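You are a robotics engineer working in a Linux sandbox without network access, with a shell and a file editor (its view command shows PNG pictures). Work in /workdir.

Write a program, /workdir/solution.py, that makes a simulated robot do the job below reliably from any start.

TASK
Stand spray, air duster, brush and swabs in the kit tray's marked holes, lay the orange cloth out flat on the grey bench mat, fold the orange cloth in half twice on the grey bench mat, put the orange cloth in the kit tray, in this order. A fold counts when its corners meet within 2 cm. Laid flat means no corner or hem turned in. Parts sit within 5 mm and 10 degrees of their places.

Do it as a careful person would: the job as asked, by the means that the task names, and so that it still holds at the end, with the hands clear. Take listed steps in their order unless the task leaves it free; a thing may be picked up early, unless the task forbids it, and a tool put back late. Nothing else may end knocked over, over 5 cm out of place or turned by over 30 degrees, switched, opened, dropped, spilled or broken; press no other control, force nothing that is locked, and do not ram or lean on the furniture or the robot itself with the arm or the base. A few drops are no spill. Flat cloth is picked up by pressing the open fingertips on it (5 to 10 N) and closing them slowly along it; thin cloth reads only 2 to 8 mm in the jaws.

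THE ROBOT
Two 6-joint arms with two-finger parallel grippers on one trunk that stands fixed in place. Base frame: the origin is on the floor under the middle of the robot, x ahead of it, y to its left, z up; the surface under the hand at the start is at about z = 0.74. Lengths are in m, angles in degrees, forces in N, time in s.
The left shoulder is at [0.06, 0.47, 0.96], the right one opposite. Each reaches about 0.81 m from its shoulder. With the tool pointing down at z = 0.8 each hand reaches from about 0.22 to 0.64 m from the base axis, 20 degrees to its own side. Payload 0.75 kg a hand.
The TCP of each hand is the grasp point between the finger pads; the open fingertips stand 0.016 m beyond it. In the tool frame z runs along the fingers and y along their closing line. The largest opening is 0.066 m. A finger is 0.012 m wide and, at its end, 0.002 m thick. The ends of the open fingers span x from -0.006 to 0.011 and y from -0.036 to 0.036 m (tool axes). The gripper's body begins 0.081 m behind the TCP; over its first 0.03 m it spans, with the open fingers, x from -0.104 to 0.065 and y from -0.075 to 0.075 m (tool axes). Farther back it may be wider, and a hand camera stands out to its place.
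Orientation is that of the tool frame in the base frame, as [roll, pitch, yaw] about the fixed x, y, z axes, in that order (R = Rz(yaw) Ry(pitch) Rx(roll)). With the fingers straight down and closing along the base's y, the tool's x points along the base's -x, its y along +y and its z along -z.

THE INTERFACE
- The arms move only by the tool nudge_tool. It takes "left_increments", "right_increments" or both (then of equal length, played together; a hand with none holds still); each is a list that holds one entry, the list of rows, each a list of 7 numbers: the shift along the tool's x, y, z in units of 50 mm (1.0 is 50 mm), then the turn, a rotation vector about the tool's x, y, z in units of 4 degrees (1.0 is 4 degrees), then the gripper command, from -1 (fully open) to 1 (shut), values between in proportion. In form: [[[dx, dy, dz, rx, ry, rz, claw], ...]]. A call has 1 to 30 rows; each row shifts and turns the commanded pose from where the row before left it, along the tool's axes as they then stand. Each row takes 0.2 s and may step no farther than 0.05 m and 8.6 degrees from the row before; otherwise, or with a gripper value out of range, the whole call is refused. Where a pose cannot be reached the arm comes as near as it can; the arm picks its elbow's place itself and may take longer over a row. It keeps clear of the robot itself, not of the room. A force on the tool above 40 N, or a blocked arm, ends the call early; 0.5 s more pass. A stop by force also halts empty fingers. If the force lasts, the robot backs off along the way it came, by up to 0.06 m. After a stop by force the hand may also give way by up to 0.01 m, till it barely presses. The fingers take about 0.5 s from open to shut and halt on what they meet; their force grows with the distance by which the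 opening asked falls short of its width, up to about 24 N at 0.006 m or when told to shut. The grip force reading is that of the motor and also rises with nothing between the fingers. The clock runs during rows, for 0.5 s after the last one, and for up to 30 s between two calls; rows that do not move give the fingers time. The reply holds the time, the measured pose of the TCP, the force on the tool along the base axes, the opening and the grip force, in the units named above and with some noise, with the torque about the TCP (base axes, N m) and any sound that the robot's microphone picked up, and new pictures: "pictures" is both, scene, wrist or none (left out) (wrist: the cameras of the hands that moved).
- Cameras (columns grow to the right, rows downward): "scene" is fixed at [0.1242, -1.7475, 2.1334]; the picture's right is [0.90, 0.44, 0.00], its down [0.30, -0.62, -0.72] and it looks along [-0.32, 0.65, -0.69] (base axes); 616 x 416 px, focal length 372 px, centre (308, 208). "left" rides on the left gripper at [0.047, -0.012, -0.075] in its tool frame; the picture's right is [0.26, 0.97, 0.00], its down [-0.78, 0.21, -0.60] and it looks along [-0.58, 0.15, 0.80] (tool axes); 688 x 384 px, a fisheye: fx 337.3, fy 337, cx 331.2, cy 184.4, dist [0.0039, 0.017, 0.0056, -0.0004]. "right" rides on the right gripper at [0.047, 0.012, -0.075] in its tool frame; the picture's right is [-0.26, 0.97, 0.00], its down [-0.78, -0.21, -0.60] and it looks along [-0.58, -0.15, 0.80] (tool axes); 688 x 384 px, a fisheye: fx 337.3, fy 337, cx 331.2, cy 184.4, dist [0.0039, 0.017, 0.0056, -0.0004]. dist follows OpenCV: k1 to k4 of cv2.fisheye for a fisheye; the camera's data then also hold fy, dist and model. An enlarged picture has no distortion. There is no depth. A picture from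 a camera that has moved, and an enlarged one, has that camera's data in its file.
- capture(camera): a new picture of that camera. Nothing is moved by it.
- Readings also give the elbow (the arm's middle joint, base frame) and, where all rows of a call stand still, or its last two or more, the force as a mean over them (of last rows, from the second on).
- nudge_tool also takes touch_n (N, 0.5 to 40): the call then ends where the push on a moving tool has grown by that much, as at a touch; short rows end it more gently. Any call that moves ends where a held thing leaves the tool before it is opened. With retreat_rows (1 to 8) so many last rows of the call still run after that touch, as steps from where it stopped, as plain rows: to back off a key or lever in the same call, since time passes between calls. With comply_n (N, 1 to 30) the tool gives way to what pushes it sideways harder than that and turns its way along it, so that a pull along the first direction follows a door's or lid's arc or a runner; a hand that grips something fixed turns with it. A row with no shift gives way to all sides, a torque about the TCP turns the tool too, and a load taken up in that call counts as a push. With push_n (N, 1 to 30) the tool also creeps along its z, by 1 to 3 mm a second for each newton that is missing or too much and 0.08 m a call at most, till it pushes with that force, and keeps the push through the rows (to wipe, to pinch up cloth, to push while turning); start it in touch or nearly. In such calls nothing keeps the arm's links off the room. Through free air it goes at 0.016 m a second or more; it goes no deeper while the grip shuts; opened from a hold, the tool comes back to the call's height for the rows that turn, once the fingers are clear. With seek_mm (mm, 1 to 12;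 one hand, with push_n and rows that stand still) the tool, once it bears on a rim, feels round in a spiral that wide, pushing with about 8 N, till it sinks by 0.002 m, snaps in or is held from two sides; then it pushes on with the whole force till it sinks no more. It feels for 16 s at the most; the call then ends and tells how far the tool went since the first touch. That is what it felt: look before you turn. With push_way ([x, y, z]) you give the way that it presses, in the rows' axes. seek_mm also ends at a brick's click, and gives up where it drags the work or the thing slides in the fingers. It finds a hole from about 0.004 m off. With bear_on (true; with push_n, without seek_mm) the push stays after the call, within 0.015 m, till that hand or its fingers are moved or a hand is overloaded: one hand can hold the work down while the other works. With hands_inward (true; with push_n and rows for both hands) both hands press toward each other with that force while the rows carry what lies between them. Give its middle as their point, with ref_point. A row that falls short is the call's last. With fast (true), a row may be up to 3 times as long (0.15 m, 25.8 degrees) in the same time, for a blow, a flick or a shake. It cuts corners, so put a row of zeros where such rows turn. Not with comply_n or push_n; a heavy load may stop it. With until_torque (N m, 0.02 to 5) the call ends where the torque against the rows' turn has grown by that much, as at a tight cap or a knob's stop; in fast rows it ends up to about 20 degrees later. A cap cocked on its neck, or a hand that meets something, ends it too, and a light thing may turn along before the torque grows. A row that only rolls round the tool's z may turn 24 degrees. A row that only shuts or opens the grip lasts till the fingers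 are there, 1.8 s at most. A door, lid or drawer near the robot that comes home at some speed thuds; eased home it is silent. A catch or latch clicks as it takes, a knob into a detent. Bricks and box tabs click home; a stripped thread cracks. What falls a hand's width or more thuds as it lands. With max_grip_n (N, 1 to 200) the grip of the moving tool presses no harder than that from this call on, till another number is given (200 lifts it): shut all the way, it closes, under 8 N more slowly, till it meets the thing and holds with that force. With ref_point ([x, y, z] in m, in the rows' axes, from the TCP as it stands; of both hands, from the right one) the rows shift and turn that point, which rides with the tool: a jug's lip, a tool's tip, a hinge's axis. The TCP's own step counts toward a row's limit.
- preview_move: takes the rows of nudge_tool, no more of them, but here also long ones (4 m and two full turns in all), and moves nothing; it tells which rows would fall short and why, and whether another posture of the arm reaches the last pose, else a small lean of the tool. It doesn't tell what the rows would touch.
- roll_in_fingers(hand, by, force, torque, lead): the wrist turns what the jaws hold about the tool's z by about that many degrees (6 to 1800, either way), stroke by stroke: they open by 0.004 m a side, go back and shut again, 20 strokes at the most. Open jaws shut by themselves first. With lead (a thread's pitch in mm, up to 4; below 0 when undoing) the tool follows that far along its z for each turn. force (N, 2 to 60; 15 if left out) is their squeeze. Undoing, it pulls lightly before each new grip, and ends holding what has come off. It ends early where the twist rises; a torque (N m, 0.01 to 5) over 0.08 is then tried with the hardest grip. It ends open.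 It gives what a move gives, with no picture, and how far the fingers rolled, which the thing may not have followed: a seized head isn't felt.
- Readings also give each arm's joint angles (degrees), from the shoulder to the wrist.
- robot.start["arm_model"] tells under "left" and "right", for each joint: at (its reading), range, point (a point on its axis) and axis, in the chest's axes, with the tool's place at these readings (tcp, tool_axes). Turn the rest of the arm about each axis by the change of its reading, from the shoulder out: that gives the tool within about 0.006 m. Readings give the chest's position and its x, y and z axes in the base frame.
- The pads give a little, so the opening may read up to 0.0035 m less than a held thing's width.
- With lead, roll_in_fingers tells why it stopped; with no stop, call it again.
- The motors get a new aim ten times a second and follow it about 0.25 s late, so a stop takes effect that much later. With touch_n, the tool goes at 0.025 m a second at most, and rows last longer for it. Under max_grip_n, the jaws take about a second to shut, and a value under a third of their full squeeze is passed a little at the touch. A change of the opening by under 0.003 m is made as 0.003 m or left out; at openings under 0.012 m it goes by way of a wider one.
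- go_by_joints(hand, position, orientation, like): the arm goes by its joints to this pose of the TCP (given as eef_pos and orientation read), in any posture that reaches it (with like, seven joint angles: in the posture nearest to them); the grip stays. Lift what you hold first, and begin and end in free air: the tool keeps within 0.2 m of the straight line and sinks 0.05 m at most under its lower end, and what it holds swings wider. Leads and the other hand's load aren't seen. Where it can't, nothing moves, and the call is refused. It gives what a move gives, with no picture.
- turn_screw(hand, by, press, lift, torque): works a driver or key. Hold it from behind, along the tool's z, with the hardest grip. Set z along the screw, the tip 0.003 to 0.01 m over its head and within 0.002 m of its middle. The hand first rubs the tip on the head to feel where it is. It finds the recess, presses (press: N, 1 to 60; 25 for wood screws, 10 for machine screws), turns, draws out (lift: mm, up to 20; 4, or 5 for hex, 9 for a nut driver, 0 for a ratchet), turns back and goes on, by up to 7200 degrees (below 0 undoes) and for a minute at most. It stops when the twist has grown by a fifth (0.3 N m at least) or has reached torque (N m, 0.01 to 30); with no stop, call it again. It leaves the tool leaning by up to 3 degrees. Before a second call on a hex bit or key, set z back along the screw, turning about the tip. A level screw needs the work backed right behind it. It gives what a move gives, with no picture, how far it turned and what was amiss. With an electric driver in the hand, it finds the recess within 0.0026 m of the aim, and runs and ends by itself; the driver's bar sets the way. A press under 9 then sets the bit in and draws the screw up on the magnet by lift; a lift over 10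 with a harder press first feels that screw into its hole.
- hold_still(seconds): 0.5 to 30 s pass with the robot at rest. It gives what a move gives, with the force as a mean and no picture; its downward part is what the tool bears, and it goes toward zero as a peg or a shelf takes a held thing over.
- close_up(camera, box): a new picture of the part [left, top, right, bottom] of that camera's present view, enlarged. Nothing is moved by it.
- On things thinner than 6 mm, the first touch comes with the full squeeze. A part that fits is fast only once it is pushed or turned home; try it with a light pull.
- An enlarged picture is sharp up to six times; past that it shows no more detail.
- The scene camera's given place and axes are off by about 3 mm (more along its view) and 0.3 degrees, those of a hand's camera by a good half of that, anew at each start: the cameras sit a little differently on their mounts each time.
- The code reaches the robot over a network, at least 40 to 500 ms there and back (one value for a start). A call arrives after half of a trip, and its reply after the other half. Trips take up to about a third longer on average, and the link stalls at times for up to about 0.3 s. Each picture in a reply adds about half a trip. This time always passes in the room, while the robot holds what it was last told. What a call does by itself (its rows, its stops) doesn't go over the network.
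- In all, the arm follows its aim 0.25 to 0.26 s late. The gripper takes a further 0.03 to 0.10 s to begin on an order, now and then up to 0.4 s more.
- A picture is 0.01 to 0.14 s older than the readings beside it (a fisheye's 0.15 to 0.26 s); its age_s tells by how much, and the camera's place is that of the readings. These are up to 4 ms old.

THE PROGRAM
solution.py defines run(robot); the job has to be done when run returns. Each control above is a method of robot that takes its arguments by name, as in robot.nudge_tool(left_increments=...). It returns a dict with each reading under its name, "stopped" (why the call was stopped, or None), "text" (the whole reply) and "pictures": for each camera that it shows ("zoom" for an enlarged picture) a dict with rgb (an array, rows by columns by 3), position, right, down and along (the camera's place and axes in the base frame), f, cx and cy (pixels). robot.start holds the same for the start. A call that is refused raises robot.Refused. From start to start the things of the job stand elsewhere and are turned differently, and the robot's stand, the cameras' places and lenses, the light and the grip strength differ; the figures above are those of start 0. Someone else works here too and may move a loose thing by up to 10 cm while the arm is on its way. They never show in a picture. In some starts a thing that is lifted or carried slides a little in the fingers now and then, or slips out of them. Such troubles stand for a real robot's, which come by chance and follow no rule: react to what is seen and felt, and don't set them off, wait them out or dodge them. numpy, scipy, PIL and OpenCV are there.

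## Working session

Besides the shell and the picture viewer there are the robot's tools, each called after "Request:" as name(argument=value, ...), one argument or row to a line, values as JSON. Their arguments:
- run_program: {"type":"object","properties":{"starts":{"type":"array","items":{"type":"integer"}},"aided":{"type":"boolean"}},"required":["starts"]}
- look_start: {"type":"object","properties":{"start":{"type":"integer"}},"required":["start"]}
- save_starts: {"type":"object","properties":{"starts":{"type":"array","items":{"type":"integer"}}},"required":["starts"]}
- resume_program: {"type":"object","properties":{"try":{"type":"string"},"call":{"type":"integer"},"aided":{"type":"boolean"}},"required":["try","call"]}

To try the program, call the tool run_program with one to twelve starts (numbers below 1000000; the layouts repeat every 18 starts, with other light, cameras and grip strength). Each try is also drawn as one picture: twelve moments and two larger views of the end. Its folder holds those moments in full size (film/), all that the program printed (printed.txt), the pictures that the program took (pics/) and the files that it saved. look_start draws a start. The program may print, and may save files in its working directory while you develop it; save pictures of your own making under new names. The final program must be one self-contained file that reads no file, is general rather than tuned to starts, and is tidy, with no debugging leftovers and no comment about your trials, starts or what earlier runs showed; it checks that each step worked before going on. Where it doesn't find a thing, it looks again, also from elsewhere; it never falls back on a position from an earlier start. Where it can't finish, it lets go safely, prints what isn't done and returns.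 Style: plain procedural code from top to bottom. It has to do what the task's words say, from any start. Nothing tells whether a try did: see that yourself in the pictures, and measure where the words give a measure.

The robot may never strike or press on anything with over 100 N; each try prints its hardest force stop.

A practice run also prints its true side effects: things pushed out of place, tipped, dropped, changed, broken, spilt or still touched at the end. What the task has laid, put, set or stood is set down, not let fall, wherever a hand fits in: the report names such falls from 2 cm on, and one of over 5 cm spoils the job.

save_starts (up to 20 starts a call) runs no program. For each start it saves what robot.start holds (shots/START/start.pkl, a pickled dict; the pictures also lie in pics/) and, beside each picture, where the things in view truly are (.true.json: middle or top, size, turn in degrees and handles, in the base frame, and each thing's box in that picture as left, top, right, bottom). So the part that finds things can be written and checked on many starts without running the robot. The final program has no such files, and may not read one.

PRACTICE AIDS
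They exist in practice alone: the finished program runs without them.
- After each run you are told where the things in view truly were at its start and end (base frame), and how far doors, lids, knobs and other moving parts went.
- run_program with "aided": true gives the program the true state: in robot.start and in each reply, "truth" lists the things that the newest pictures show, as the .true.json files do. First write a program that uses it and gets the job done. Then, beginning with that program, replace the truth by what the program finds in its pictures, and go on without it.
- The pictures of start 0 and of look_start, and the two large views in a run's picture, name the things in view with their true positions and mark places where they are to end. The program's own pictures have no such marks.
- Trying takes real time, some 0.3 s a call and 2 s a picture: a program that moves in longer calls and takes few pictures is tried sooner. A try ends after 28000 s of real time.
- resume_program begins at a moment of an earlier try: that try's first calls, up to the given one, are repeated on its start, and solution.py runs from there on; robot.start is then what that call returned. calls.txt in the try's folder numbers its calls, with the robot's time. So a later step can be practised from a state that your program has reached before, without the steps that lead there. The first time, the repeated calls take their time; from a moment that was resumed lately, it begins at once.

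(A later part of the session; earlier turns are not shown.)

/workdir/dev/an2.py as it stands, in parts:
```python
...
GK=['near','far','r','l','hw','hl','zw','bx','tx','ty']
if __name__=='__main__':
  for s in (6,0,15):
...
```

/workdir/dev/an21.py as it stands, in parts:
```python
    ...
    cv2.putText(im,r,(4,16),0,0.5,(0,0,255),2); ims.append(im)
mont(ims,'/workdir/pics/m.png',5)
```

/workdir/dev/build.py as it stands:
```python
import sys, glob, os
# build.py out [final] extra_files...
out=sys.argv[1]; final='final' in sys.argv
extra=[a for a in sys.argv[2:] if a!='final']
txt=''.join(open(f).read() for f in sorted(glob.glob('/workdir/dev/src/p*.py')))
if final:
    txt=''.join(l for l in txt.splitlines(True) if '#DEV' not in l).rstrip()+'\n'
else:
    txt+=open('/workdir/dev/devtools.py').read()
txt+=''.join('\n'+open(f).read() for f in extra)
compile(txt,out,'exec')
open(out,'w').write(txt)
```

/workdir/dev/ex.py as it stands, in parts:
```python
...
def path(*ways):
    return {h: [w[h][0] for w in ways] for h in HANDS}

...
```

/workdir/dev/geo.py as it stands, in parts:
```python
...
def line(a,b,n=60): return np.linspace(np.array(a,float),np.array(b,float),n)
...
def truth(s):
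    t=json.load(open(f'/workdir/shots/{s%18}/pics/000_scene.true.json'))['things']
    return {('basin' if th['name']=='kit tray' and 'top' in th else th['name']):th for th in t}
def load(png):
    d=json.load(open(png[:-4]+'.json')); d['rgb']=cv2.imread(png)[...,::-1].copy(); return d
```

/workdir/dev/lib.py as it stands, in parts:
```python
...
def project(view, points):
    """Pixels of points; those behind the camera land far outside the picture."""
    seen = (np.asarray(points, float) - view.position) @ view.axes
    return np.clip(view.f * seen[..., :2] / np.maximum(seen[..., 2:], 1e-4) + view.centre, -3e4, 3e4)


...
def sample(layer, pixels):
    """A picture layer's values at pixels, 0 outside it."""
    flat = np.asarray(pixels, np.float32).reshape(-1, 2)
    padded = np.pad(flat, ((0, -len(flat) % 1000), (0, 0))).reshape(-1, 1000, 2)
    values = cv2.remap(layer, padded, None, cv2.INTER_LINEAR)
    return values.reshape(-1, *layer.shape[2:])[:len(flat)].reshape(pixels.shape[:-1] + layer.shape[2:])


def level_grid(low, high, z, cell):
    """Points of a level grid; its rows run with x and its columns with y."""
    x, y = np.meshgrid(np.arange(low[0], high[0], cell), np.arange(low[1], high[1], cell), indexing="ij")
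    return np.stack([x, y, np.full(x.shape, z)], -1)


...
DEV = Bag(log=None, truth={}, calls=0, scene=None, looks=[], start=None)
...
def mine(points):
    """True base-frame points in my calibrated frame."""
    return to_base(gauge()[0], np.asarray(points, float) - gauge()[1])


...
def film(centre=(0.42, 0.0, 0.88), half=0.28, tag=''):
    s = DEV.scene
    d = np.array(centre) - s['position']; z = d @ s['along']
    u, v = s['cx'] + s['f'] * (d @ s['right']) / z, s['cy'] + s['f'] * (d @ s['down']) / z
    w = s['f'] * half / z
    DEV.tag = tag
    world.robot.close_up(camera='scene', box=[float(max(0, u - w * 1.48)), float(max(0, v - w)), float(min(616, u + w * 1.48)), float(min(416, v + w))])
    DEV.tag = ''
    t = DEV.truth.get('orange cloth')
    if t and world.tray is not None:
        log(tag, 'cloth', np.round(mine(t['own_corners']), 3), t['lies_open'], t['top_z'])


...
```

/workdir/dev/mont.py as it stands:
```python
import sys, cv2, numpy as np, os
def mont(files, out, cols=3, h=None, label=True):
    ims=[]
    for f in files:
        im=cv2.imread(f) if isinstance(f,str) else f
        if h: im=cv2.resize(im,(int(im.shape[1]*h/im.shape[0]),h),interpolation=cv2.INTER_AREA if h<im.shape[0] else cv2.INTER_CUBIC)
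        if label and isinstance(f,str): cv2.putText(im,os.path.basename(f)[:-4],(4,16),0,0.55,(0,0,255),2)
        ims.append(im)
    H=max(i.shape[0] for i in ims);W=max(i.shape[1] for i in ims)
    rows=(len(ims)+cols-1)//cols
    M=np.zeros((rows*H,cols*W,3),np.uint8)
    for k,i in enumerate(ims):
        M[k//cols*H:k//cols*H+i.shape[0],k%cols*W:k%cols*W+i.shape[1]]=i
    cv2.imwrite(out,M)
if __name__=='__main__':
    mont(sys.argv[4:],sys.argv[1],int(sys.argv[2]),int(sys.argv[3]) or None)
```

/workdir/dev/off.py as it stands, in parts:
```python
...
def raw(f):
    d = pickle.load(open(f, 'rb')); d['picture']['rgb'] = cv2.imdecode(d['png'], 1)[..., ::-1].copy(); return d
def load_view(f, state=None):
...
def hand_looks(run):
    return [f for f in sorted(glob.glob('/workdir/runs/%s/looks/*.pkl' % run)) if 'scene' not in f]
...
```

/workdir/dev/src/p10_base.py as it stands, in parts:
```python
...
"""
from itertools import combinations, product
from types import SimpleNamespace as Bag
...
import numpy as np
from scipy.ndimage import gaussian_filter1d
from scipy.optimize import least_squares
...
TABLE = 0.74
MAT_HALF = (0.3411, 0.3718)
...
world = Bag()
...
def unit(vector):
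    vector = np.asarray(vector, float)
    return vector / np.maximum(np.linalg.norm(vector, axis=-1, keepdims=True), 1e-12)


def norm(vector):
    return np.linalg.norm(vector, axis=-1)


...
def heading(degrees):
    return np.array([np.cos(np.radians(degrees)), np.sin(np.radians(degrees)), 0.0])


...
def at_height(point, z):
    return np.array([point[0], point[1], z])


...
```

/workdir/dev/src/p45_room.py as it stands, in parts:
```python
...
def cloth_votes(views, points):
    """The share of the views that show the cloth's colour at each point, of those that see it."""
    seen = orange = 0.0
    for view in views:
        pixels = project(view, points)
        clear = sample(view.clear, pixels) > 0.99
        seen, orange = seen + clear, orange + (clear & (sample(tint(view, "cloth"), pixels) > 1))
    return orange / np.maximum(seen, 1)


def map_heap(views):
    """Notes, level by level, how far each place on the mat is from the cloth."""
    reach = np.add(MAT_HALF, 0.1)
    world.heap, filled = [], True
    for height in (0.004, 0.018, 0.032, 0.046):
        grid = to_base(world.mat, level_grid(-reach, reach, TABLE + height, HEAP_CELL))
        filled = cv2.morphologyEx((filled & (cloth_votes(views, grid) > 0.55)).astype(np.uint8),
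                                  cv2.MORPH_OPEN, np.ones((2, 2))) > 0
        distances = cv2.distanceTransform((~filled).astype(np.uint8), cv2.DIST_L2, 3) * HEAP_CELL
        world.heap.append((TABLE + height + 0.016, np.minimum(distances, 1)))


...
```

```bash
cd /workdir && ls runs/032_start4 runs/028_start4; for r in 032 028; do f=$(ls runs/${r}_start4/*.py 2>/dev/null | head -1); [ -n "$f" ] && sed -n '/^def steps/,/^def run/p' $f; done; cat > dev/an22.py <<'EOF'
import sys; sys.path.insert(0,'/workdir/dev')
from off import *
ims=[]
for r in sorted(glob.glob('/workdir/runs/0[23]*')):
    r=os.path.basename(r)
    if r<'026': continue
    F=hand_looks(r)
    for a,b in zip(F,F[1:]):
        if 'left' in a and 'right' in b and int(os.path.basename(b)[:4])-int(os.path.basename(a)[:4])==1:
            d=pickle.load(open(a,'rb'))
            if d['reply']['left_eef_pos'][2]>0.93: print(r,os.path.basename(a),d['tag'])
EOF
python3 dev/an22.py
```

```text
runs/028_start4:
calls.txt
film
film.png
log.txt
looks
pics
printed.txt
solution.py

runs/032_start4:
calls.txt
film
film.png
log.txt
looks
pics
printed.txt
solution.py
def steps():
    stock(); yc = 0.03
    shape = silhouette(watch((0.43, 0.03), 'before'))
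    q = named(); o = shape.outline
    a, b = (o[np.argmin(norm(o - q[k]))] for k in (1, 0))
    yaws, half, outward = spread_round(shape, {'left': a, 'right': b}, yc, CLOTH)
    carry_both([(0.45, yc, 1.0, half - 0.01, 0), (0.63, yc, 1.05, half, 30)], yaws, rest=2)
    film((0.55, 0, 0.92), tag='hang')
    carry_both([(0.58, yc, 1.01, half, 25), (0.43, yc, 0.84, half, 10), (0.36, yc, 0.775, half, 0), (0.315, yc, 0.757, half, 0)], yaws)
    smooth_off(heading(180))
    watch((0.41, yc), 'flat'); sides()
    frame1 = (0.42, yc, 0.0)
    fold_once(frame1)
    fold_twice(frame1, (0.42, 0.0, 0.0))
    watch((0.38, 0.0), 'fold2', 0.32)

def run(robot):
def steps():
    stock(); yc = 0.03
    shape = silhouette(watch((0.43, 0.03), 'round1'))
    c = corners(); o = shape.outline
    a, b = (o[np.argmin(norm(o - c[k]))] for k in (3, 0))
    yaws, half, outward = spread_round(shape, {'left': a, 'right': b}, yc, CLOTH)
    carry_both([(0.45, yc, 1.0, half - 0.01, 0), (0.60, yc, 1.05, half, 30)], yaws, rest=2)
    film((0.55, 0, 0.92), tag='hang')
    carry_both([(0.55, yc, 1.01, half, 25), (0.41, yc, 0.84, half, 10), (0.34, yc, 0.775, half, 0), (0.29, yc, 0.754, half, 0)], yaws)
    unpinch(HANDS)
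    watch((0.42, yc), 'round2'); sides()
    for pair_ in ((2, 0), (1, 3)):
        q = named(); e = unit(q[pair_[0]] - q[pair_[1]])
        tauten({'left': q[pair_[0]] - 0.025 * e, 'right': q[pair_[1]] + 0.025 * e})
        film((0.42, yc, 0.75), 0.2, 'pulled'); sides()
    watch((0.42, yc), 'smooth'); sides()

def run(robot):
026_start4 0004_left.pkl first
027_start4 0004_left.pkl first
027_start4 0026_left.pkl round1
028_start4 0004_left.pkl round1
028_start4 0019_left.pkl round2
028_start4 0040_left.pkl smooth
029_start4 0004_left.pkl before
029_start4 0027_left.pkl round3
030_start4 0007_left.pkl flat
031_start4 0015_left.pkl flat
031_start4 0037_left.pkl fold1
032_start4 0004_left.pkl before
032_start4 0033_left.pkl flat
032_start4 0053_left.pkl fold1
032_start4 0084_left.pkl fold2
033_start4 0011_left.pkl fold1
033_start4 0039_left.pkl fold2
034_start4 0003_left.pkl 
034_start4 0037_left.pkl fold2
035_start4 0003_left.pkl 
035_start4 0039_left.pkl fold2
036_start4 0003_left.pkl 
037_start4 0003_left.pkl 
```

```bash
cd /workdir && cat > dev/src/p60_outline.py <<'EOF'
# ---------------------------------------------------------------- seeing the cloth

CLOTH = 0.315
CELL = 0.002
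OVERVIEW = (40, 0, 630, 60)


def silhouette(views, z):
    """The cloth's outline at a height, anticlockwise and a cell apart, with how far inside it each cell is; or None."""
    reach = np.add(MAT_HALF, 0.1)
    grid = level_grid(world.mat[:2] - reach, world.mat[:2] + reach, z, CELL)
    votes, seen = cloth_votes(views, grid)
    mask = cv2.morphologyEx((votes > 0.7).astype(np.uint8), cv2.MORPH_OPEN, np.ones((3, 3)))
    contours = cv2.findContours(mask, cv2.RETR_EXTERNAL, cv2.CHAIN_APPROX_NONE)[0]
    contour = max(contours, key=cv2.contourArea, default=None)
    if contour is None or cv2.contourArea(contour) * CELL ** 2 < 0.002:
        return None
    mask = cv2.drawContours(np.zeros_like(mask), [contour], -1, 1, -1)
    points = gaussian_filter1d(grid[contour[:, 0, 1], contour[:, 0, 0]], 0.8, axis=0, mode="wrap")
    if np.cross(points, np.roll(points, -1, 0))[:, 2].sum() < 0:
        points = points[::-1]
    lengths = np.cumsum(norm(points - np.roll(points, 1, 0)))
    outline = np.column_stack([np.interp(np.arange(0, lengths[-1], CELL), lengths, part, period=lengths[-1])
                               for part in (*points.T[:2], np.full(len(points), TABLE))])
    return Bag(outline=outline, origin=grid[0, 0], depth=cv2.distanceTransform(mask, cv2.DIST_L2, 5) * CELL,
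               middle=at_height(grid[mask > 0].mean(0), TABLE), cover=mask.sum() * (CELL / CLOTH) ** 2,
               whole=seen[cv2.dilate(mask, np.ones((7, 7))) > 0].all(), z=z)


def depth_in(shape, points):
    return sample(shape.depth, (points - shape.origin)[..., 1::-1] / CELL)


def bends(shape, arm):
    """By how many degrees the outline turns left at each point, between stretches of this length."""
    ahead, behind = (np.roll(shape.outline, -way * round(arm / CELL), 0) - shape.outline for way in (1, -1))
    return np.degrees(np.arctan2(np.cross(ahead, behind)[:, 2], -(ahead * behind).sum(1)))


def squareness(shape):
    """How much each point of the outline is like a corner of the cloth lying flat, from 0 to 1."""
    return np.exp(-sum(((bends(shape, arm) - angle) / 30) ** 2 for arm, angle in ((0.014, 80), (0.04, 87))))


def likely_hems(shape):
    """Stretches of the outline that may be hems, the likeliest first: their two ends and their length."""
    bend, square, count = bends(shape, 0.018), squareness(shape), len(shape.outline)
    tips = np.flatnonzero((bend > 40) & (bend == maximum_filter1d(bend, 21, mode="wrap")))
    stretches = [(first, last, 0.0) for first, last in permutations(tips, 2)]
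    stretches += [(tip - back, tip - back + 100, 0.03) for tip in tips for back in (0, 100)]
    hems = []
    for first, last, doubt in stretches:
        ends = np.array([first, last]) % count
        chord, arc = norm(np.subtract(*shape.outline[ends])), (last - first) % count * CELL
        if 0.1 < chord < CLOTH + 0.03 and arc < CLOTH + 0.07:
            score = chord - 0.7 * (arc - chord) - 3 * max(chord - CLOTH - 0.008, 0) + 0.03 * square[ends].sum() - doubt
            hems.append(Bag(score=score, ends=shape.outline[ends], length=min(arc + 0.015, CLOTH)))
    return sorted(hems, key=lambda hem: -hem.score)


def four_corners(shape):
    """The outline as a quadrangle, from the near right corner on: corners, sides, and how it departs from them."""
    angle = (cv2.minAreaRect(shape.outline[:, :2].astype(np.float32))[2] + 45) % 90 - 45
    indices = [np.argmax(shape.outline @ heading(angle + way)) for way in (225, 315, 45, 135)]
    corners = shape.outline[indices]
    sides = np.roll(corners, -1, 0) - corners
    bulges = [np.cross(np.roll(shape.outline, -first, 0)[:(last - first) % len(shape.outline) + 1] - corner, unit(side))[:, 2]
              for first, last, corner, side in zip(indices, np.roll(indices, -1), corners, sides)]
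    return Bag(corners=corners, sides=norm(sides), diagonals=norm(corners[:2] - corners[2:]),
               bends=maximum_filter1d(bends(shape, 0.016), 5, mode="wrap")[indices],
               dent=-min(map(min, bulges)), bulge=max(map(max, bulges)))


EOF
python3 - <<'EOF'
import re
p='/workdir/dev/src/p10_base.py'; s=open(p).read()
s=s.replace("from itertools import combinations, product","from itertools import combinations, permutations, product").replace("import gaussian_filter1d","import gaussian_filter1d, maximum_filter1d")
open(p,'w').write(s)
p='/workdir/dev/src/p45_room.py'; s=open(p).read()
s=s.replace('''of those that see it."""''','''of those that see it, and how many do."""''').replace("return orange / np.maximum(seen, 1)","return orange / np.maximum(seen, 1), seen").replace("(cloth_votes(views, grid) > 0.55)","(cloth_votes(views, grid)[0] > 0.55)")
open(p,'w').write(s)
EOF
grep -n "cloth_votes" dev/src/*.py
cat > dev/shp.py <<'EOF'
"""python3 dev/shp.py cols RUN[:lo-hi] ... -> plan views of the watch looks with outline, hems, truth"""
import sys; sys.path.insert(0,'/workdir/dev')
from off import *
def draw(V, label, z=TABLE+0.004, size=380):
    shape=silhouette(V,z)
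    if shape is None: print(label,'no cloth'); return np.zeros((size,size,3),np.uint8)
    m=shape.middle; lo=m[:2]-0.22; hi=m[:2]+0.2195
    grid=level_grid(lo,hi,z,0.001)
    im=sample(V[0].raw.astype(np.float32),project(V[0],grid))[...,::-1].astype(np.uint8)
    im=np.ascontiguousarray(im[::-1,::-1])
    px=lambda p:(int(round(439-(p[1]-lo[1])*1000)),int(round(439-(p[0]-lo[0])*1000)))
    cv2.polylines(im,[np.array([px(p) for p in shape.outline])],True,(0,200,0),1)
    H=likely_hems(shape)
    for k,h in enumerate(H[:2]): cv2.line(im,px(h.ends[0]),px(h.ends[1]),[(0,0,255),(255,0,255)][k],2-k)
    t=DEV.truth.get('orange cloth'); q=four_corners(shape)
    if t:
        c=mine(t['own_corners'])
        for k,p in enumerate(c): cv2.circle(im,px(p),2,(255,0,0),-1); cv2.putText(im,str(k),px(p),0,0.6,(255,0,0),2)
    print(label,'cover %.2f'%shape.cover,'true',t and t['lies_open'],'whole',shape.whole,'hems',[(round(h.score,3),round(h.length,3)) for h in H[:2]] if not VERB else '',*([(q.sides*1000).round().astype(int),(q.diagonals*1000).round().astype(int),q.bends.round().astype(int),'dent %.0f bulge %.0f'%(q.dent*1000,q.bulge*1000)] if VERB else []))
    cv2.putText(im,label,(4,16),0,0.55,(0,0,255),2)
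    return cv2.resize(im,(size,size),interpolation=cv2.INTER_AREA)
VERB='v' in sys.argv
if __name__=='__main__':
    ims=[]
    for r in [a for a in sys.argv[2:] if a!='v']:
        r,_,rng=r.partition(':'); lo_,hi_=map(int,(rng or '0-99999').split('-'))
        if hasattr(DEV,'gauge'): del DEV.gauge
        F=hand_looks(r)
        for a,b in zip(F,F[1:]):
            n=int(os.path.basename(a)[:4])
            if 'left' in a and 'right' in b and int(os.path.basename(b)[:4])-n==1 and lo_<=n<=hi_:
                d=pickle.load(open(a,'rb'))
                if d['tag'] and d['reply']['left_eef_pos'][2]>0.93:
                    V=[load_view(a),load_view(b)]
                    ims.append(draw(V,'%s s%s %d %s'%(r[:3],r.split('start')[1],n,d['tag'])))
    mont(ims,'/workdir/pics/m.png',int(sys.argv[1]))
EOF
python3 dev/shp.py 5 v 027_start4 028_start4:10-99 029_start4:10-99 030_start4 031_start4 032_start4:10-99 033_start4 035_start4
```

```text
dev/src/p45_room.py:30:def cloth_votes(views, points):
dev/src/p45_room.py:46:        filled = cv2.morphologyEx((filled & (cloth_votes(views, grid)[0] > 0.55)).astype(np.uint8),
dev/src/p60_outline.py:12:    votes, seen = cloth_votes(views, grid)
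027 s4 4 first cover 0.37 true 0.38 whole True hems  [ 13 276 195 263] [280 269] [69 81 53 51] dent 32 bulge 44
027 s4 26 round1 cover 0.52 true 0.58 whole False hems  [282 166 296 189] [339 339] [ 78  99  81 101] dent 32 bulge 19
028 s4 19 round2 cover 0.90 true 0.89 whole True hems  [271 307 309 243] [399 397] [109  49  72  73] dent 16 bulge 29
028 s4 40 smooth cover 0.97 true 0.96 whole True hems  [283 313 309 302] [423 430] [88 42 67 71] dent 17 bulge 31
029 s4 27 round3 cover 0.90 true 0.9 whole True hems  [260 317 293 309] [411 423] [73 75 66 76] dent 8 bulge 10
030 s4 7 flat cover 0.39 true 0.37 whole True hems  [113 317 120 315] [337 337] [73 81 71 68] dent 12 bulge 14
031 s4 15 flat cover 0.94 true 0.94 whole True hems  [288 316 299 311] [422 437] [74 85 80 84] dent 10 bulge 10
031 s4 37 fold1 cover 0.52 true 0.52 whole True hems  [166 311 147 308] [350 344] [77 71 64 75] dent 12 bulge 16
032 s4 33 flat cover 0.97 true 0.96 whole True hems  [318 293 306 308] [432 434] [86 57 78 80] dent 9 bulge 13
032 s4 53 fold1 cover 0.51 true 0.5 whole True hems  [148 316 152 316] [349 351] [85 77 81 84] dent 3 bulge 9
032 s4 84 fold2 cover 0.29 true 0.29 whole True hems  [182 163 159 148] [245 215] [83 74 81 65] dent 1 bulge 14
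033 s4 11 fold1 cover 0.52 true 0.51 whole True hems  [319 153 316 153] [351 354] [86 86 73 78] dent 2 bulge 7
033 s4 39 fold2 cover 0.34 true 0.34 whole True hems  [190 215 157 153] [216 282] [55 78 75 74] dent 8 bulge 24
035 s4 39 fold2 cover 0.26 true 0.25 whole True hems  [160 153 151 150] [217 218] [77 79 81 63] dent 1 bulge 8
```

View /workdir/pics/m.png

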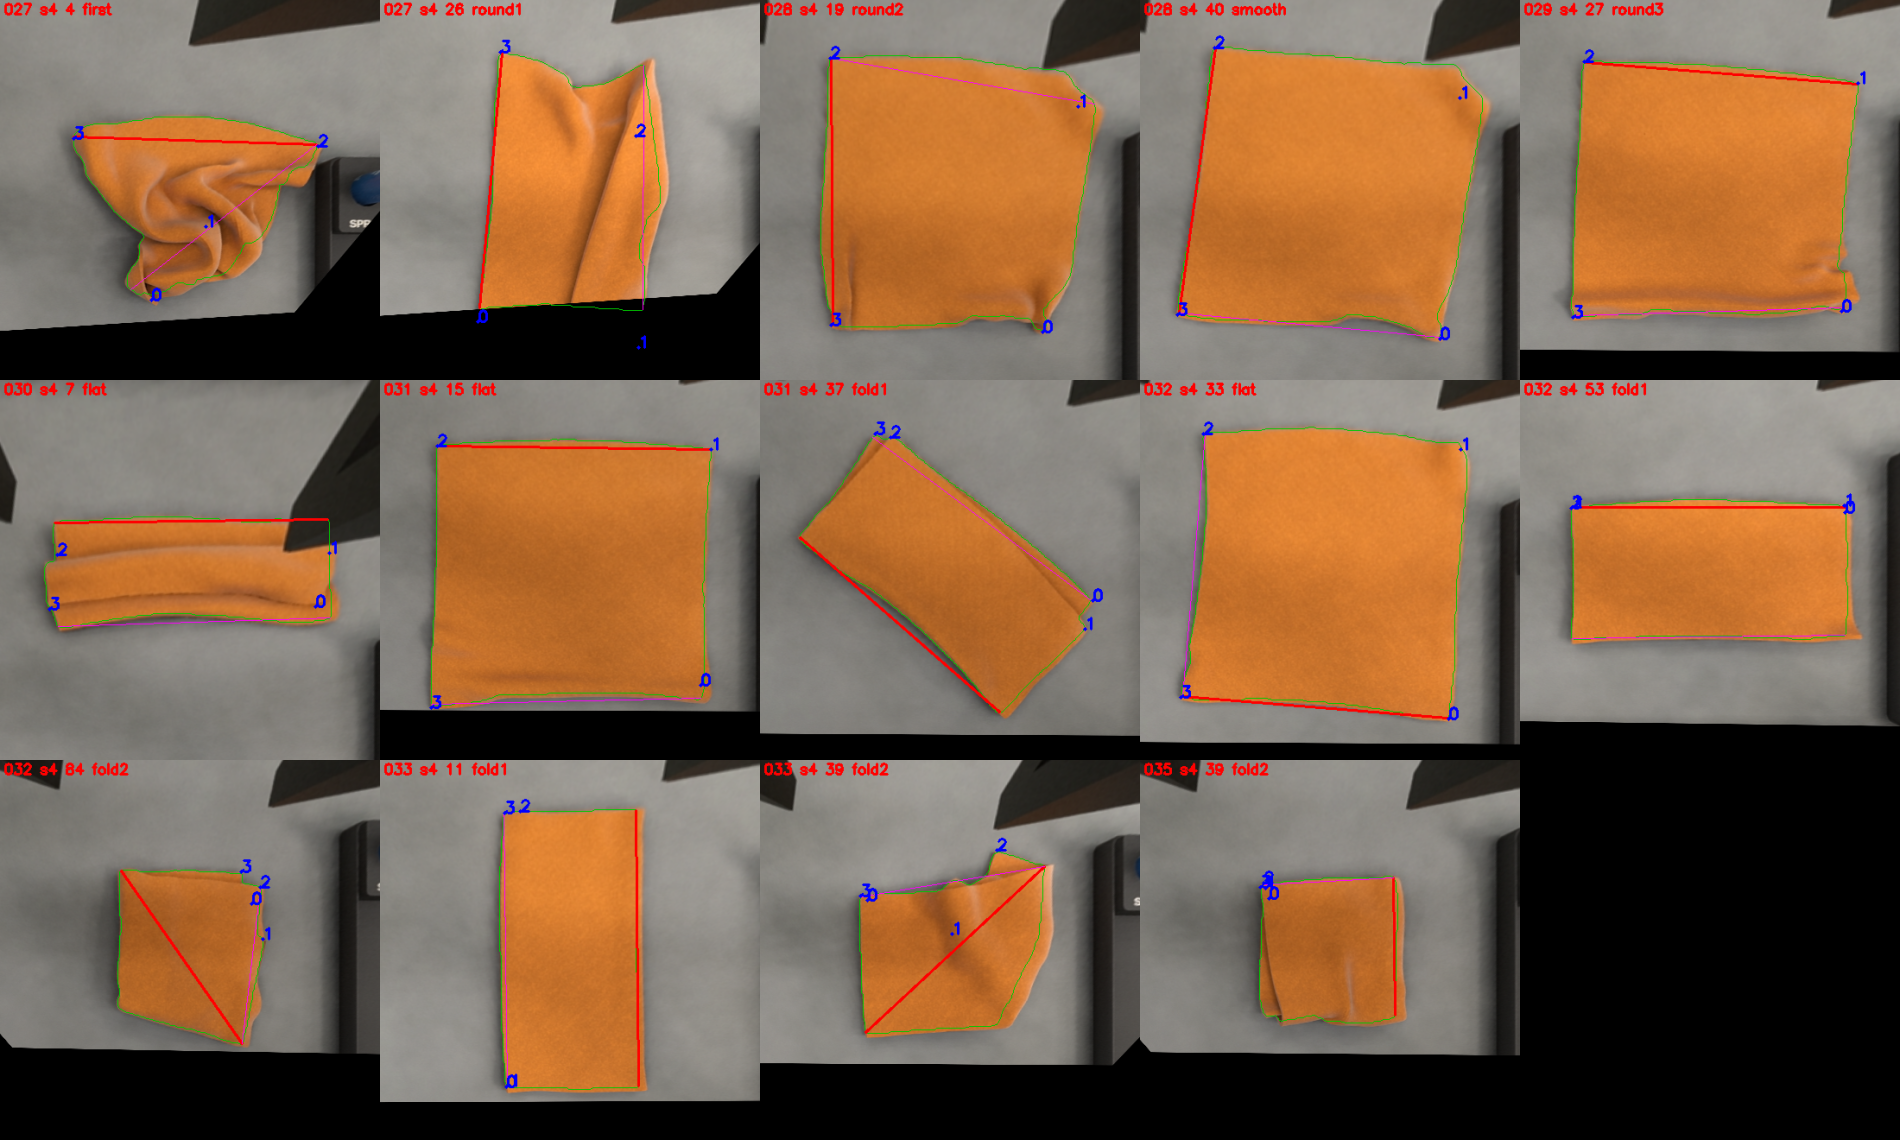

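```bash
cd /workdir && sed -n 140,352p dev/src/p30_look.py
```

```text
def search_mat_edges(view):
    """Marks the longest straight border of the mat's colour on each side, wherever it is."""
    cell = 0.0025
    grid = level_grid((0.0, -0.7), (1.1, 0.65), TABLE, cell)
    pixels = project(view, grid)
    grey, blueness, greenness, clear = (cv2.GaussianBlur(sample(layer, pixels), (0, 0), 0.8) for layer in
                                        (view.grey, view.blueness, view.greenness, view.clear))
    colour = mat_colour(view)
    lit = (clear > 0.99) & (grey > 0.5 * colour[0])
    like = (lit & (abs(blueness - colour[1]) < 0.1) & (abs(greenness - colour[2]) < 0.05)).astype(np.float32)
    view.marks, found = [], []
    for normal, half in MAT_SIDES:
        axis, sign = int(abs(normal[1])), int(normal.sum())
        inner, outer = np.roll(blueness, 2 * sign, axis), np.roll(blueness, -sign, axis)
        deep = np.roll(cv2.blur(like, (3, 15) if axis == 0 else (15, 3)), 10 * sign, axis) > 0.8
        edge = deep & lit & (inner - outer > 0.05) & (inner - outer < 0.5) & np.roll(clear > 0.99, -3 * sign, axis)
        edge &= np.roll(blueness, -3 * sign, axis) > colour[1] - 0.7
        points = grid[edge]
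        best = np.zeros(len(points), bool)
        for lean in np.arange(-0.25, 0.25, 0.01) if len(points) else ():
            bins = np.floor((points[:, axis] + lean * points[:, 1 - axis] + 2) / cell).astype(int)
            near = abs(bins - np.convolve(np.bincount(bins), np.ones(3), "same").argmax()) <= 1
            best = near if near.sum() > best.sum() else best
        if len(np.unique(points[best, 1 - axis])) * cell > 0.1:
            chosen = np.flatnonzero(best)[::20]
            add_marks(view, "mat", pixels[edge][chosen], at_height(normal * half, TABLE), normal, 250.0)
            found.append((axis, np.median(points[best, axis]) - sign * half))
    return found


def mark_mat_edges(view, reach):
    """Marks the mat's edges near where they are expected: its border is less blue than the mat."""
    brightness = mat_colour(view)[0]
    for normal, half in MAT_SIDES:
        local = at_height(normal * half, TABLE) + np.linspace(-0.33, 0.33, 45)[:, None] * np.cross(UP, normal)
        normals = np.tile(turn(UP * world.mat[2]) @ normal, (len(local), 1))
        grid, scale = profiles(view, to_base(world.mat, local), normals, reach, 4)
        grey, blueness = (sample(layer, grid).mean(2) for layer in (view.grey, view.blueness))
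        lit = (np.roll(grey, 7, 1) > 0.5 * brightness) & (np.roll(grey, -2, 1) > 0.5 * brightness)
        good, pixels = peaks(-slope(blueness) * lit, grid, 0.018)
        good &= sample(view.clear, grid).min((1, 2)) > 0.99
        if good.sum() > 4:
            add_marks(view, "mat", pixels[good], local[good], normal, scale[good])


def mark_rack(view, reach):
    """Marks the rims of the tray's empty holes and the long edges of the rack that holds them."""
    angles = np.linspace(0, 2 * np.pi, 24, endpoint=False)
    ring = np.column_stack([np.cos(angles), np.sin(angles), 0 * angles])
    length = np.linspace(-0.095, 0.095, 16)[:, None] * [0, 1, 0]
    forward = np.tile([1.0, 0, 0], (16, 1))
    edges = [([HOLE_X, y, RACK_TOP] + radius * ring, ring, 1, 1)
             for name, (y, radius) in HOLES.items() if name not in world.filled]
    camera_x = to_frame(world.tray, view.position)[0]
    if camera_x < RACK_X[1] - 0.03:
        edges.append(([RACK_X[1], 0, RACK_TOP] + length, forward, 1, 3))
    if camera_x < RACK_X[0] - 0.02:
        edges.append(([RACK_X[0], 0, RACK_TOP] + length, forward, 1, 3))
    for local, normals, sign, width in edges:
        grid, scale = profiles(view, to_base(world.tray, local), normals @ turn(UP * world.tray[2]).T, reach, width)
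        good, pixels = peaks(sign * slope(sample(view.light, grid).mean(2), 1.2), grid, 0.045)
        good &= sample(view.clear, grid).min((1, 2)) > 0.99
        if good.mean() > 0.4:
            add_marks(view, "tray", pixels[good], local[good], normals[good], scale[good])


def mark_errors(view):
    """How many pixels a view's marks are off, and how that changes with each unknown."""
    misses, slopes = [], []
    for mark in view.marks:
        frame = getattr(world, mark.thing)
        rays = mark.rays @ view.axes.T
        points = view.position + rays * ((mark.z - view.position[2]) / rays[:, 2])[:, None]
        normals = mark.normals @ turn(UP * frame[2]).T
        lever = points - [frame[0], frame[1], 0]
        pull = normals - UP * ((normals * rays).sum(1) / rays[:, 2])[:, None]
        own = np.column_stack(
            [(np.cross(axis, points - point) * pull).sum(1) for axis, point in zip(view.arm.axes, view.arm.points)]
            + [pull, np.cross(points - SHOULDER[view.hand], pull)[:, :2], pull @ view.axes,
               np.cross(points - view.position, pull) @ view.axes])
        rows = np.zeros((len(points), 40))
        first = 17 * HANDS.index(view.hand)
        rows[:, first:first + 17] = own
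        first = 34 if mark.thing == "mat" else 37
        rows[:, first:first + 3] = -np.column_stack([normals[:, :2], np.cross(lever, normals)[:, 2]])
        misses.append(((lever * normals).sum(1) - mark.offsets) * mark.scale)
        slopes.append(rows * np.reshape(mark.scale, (-1, 1)))
    return np.concatenate(misses), np.concatenate(slopes)


def adjust(views, tolerance, free=slice(0, 40), rounds=4):
    """Fits the arms' errors and the places of mat and tray to the marks. Returns their covariance."""
    views = [view for view in views if view.marks]
    spread = np.r_[ERROR_SPREAD, ERROR_SPREAD, [1.0] * 6]
    for _ in range(rounds):
        matrix = np.diag(spread ** -2)
        vector = -np.r_[world.error["left"], world.error["right"], np.zeros(6)] / spread ** 2
        plays = []
        for view in views:
            misses, slopes = mark_errors(view)
            weights = 1 / (1 + (misses / tolerance) ** 2) / max(tolerance, 0.6) ** 2
            joints = slopes[:, 17 * HANDS.index(view.hand):][:, :6]
            inverse = np.linalg.inv(joints.T @ (joints * weights[:, None]) + np.eye(6) / JOINT_PLAY ** 2)
            own = -joints.T @ (weights * misses) - view.play / JOINT_PLAY ** 2
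            shared = slopes.T @ (joints * weights[:, None])
            matrix += slopes.T @ (slopes * weights[:, None]) - shared @ inverse @ shared.T
            vector += -slopes.T @ (weights * misses) - shared @ inverse @ own
            plays.append((inverse, own, shared))
        change = np.zeros(40)
        change[free] = np.linalg.solve(matrix[free, free], vector[free])
        world.error = {"left": world.error["left"] + change[:17], "right": world.error["right"] + change[17:34]}
        world.mat = world.mat + change[34:37]
        if world.tray is not None:
            world.tray = world.tray + change[37:]
        for view, (inverse, own, shared) in zip(views, plays):
            view.play = view.play + inverse @ (own - shared.T @ change)
            place_view(view)
    return np.linalg.inv(matrix[free, free])


def plan_view(views, low, high, z, cell, layer):
    """The mean of a layer over the views, seen from above, and where any view shows it."""
    grid = level_grid(low, high, z, cell)
    total, weight = np.zeros(grid.shape[:2], np.float32), np.zeros(grid.shape[:2], np.float32)
    for view in views:
        pixels = project(view, grid)
        share = (sample(view.clear, pixels) > 0.99) * (unit(view.position - grid)[..., 2] ** 6).astype(np.float32)
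        total += share * sample(layer(view), pixels)
        weight += share
    return grid, total / np.maximum(weight, 1e-6), weight > 1e-3


def tray_picture(local):
    """How bright the tray and the mat round it look from above, against the mat."""
    x, y = local[..., 0], local[..., 1]
    picture = np.where((abs(x) < TRAY_HALF[0]) & (abs(y) < TRAY_HALF[1]), 0.45, 1.0)
    for hole_y, radius in HOLES.values():
        picture[np.hypot(x - HOLE_X, y - hole_y) < radius] = 0.2
        picture[(abs(x - 0.081) < 0.004) & (abs(y - hole_y) < 0.016)] = 0.9
    return picture.astype(np.float32)


def search_tray(views):
    """The tray's frame, by sliding and turning its picture over the bench; None if nothing fits."""
    def shade(view):
        return np.where(view.blueness < -0.5, 1, np.minimum(view.grey / mat_colour(view)[0], 1)).astype(np.float32)

    def best_fit(centre, reach, cell, yaws, middle, half):
        grid, seen, known = plan_view(views, centre - reach, centre + reach, RACK_TOP, cell, shade)
        known = known.astype(np.float32)
        size = np.hypot(*half)
        patch = level_grid((-size, -size), (size, size), 0, cell)
        fits = []
        for yaw in yaws:
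            local = to_frame((0, 0, yaw), patch)
            window = ((abs(local[..., 0]) < half[0]) & (abs(local[..., 1]) < half[1])).astype(np.float32)
            picture = tray_picture(local + middle) * window
            count, own, own2, other, other2, both = (cv2.matchTemplate(a, b, cv2.TM_CCORR) for a, b in (
                (known, window), (known, picture), (known, picture ** 2), (seen * known, window),
                (seen ** 2 * known, window), (seen * known, picture)))
            count = np.maximum(count, 1)
            spread = np.maximum(own2 - own ** 2 / count, 1e-2) * np.maximum(other2 - other ** 2 / count, 1e-2)
            score = (both - own * other / count) / np.sqrt(spread) * np.minimum(count / window.sum() / 0.6, 1)
            place = grid[np.unravel_index(score.argmax(), score.shape)] + size - turn(UP * yaw) @ middle
            fits.append((score.max(), place[0], place[1], yaw))
        return max(fits)

    _, x, y, yaw = best_fit(world.mat[:2], 0.55, 0.005, np.radians(np.arange(-90, 90, 4)),
                            np.zeros(3), np.add(TRAY_HALF, 0.018))
    middle = np.array([0.118, 0, 0])
    score, *frame = max(best_fit(to_base((x, y, way), middle)[:2], 0.16, 0.0015,
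                                 way + np.radians(np.arange(-4, 4.1, 1)), middle, (0.05, 0.12))
                        for way in (yaw, yaw + np.pi))
    return np.array(frame) if score > 0.6 else None


def fit_calibration(views):
    """Finds the mat, the tray and the arms' errors from the views. Returns whether they are sure."""
    world.error = {hand: np.zeros(17) for hand in HANDS}
    world.mat = world.tray = None
    edges = []
    for view in views:
        view.play = np.zeros(6)
        place_view(view)
        edges += search_mat_edges(view)
    centres = [[value for axis, value in edges if axis == wanted] for wanted in (0, 1)]
    if not all(centres):
        return False
    world.mat = np.array([np.median(centres[0]), np.median(centres[1]), 0])
    for tolerance in (10, 5, 2.5, 1.2):
        adjust(views, tolerance)
    for reach, tolerance in ((8, 2), (4, 1), (5, 1), (3, 0.5)):
        if reach == 5:
            world.tray = search_tray([view for view in views if view.hand == "right"])
            if world.tray is None:
                return False
        for view in views:
            place_view(view)
            view.marks = []
            mark_mat_edges(view, reach)
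            if world.tray is not None:
                mark_rack(view, reach)
        covariance = adjust(views, tolerance)
    wrists = np.sqrt(np.diag(covariance))[[3, 4, 5, 20, 21, 22]]
    misses = np.concatenate([mark_errors(view)[0] for view in views if view.marks])
    world.cast = {hand: np.median([mat_colour(view) for view in views if view.hand == hand], 0) for hand in HANDS}
    world.debug = (np.degrees(wrists).round(2), np.median(abs(misses)), len(misses))  #DEV
    return wrists.max() < np.radians(0.5) and np.median(abs(misses)) < 0.5
```

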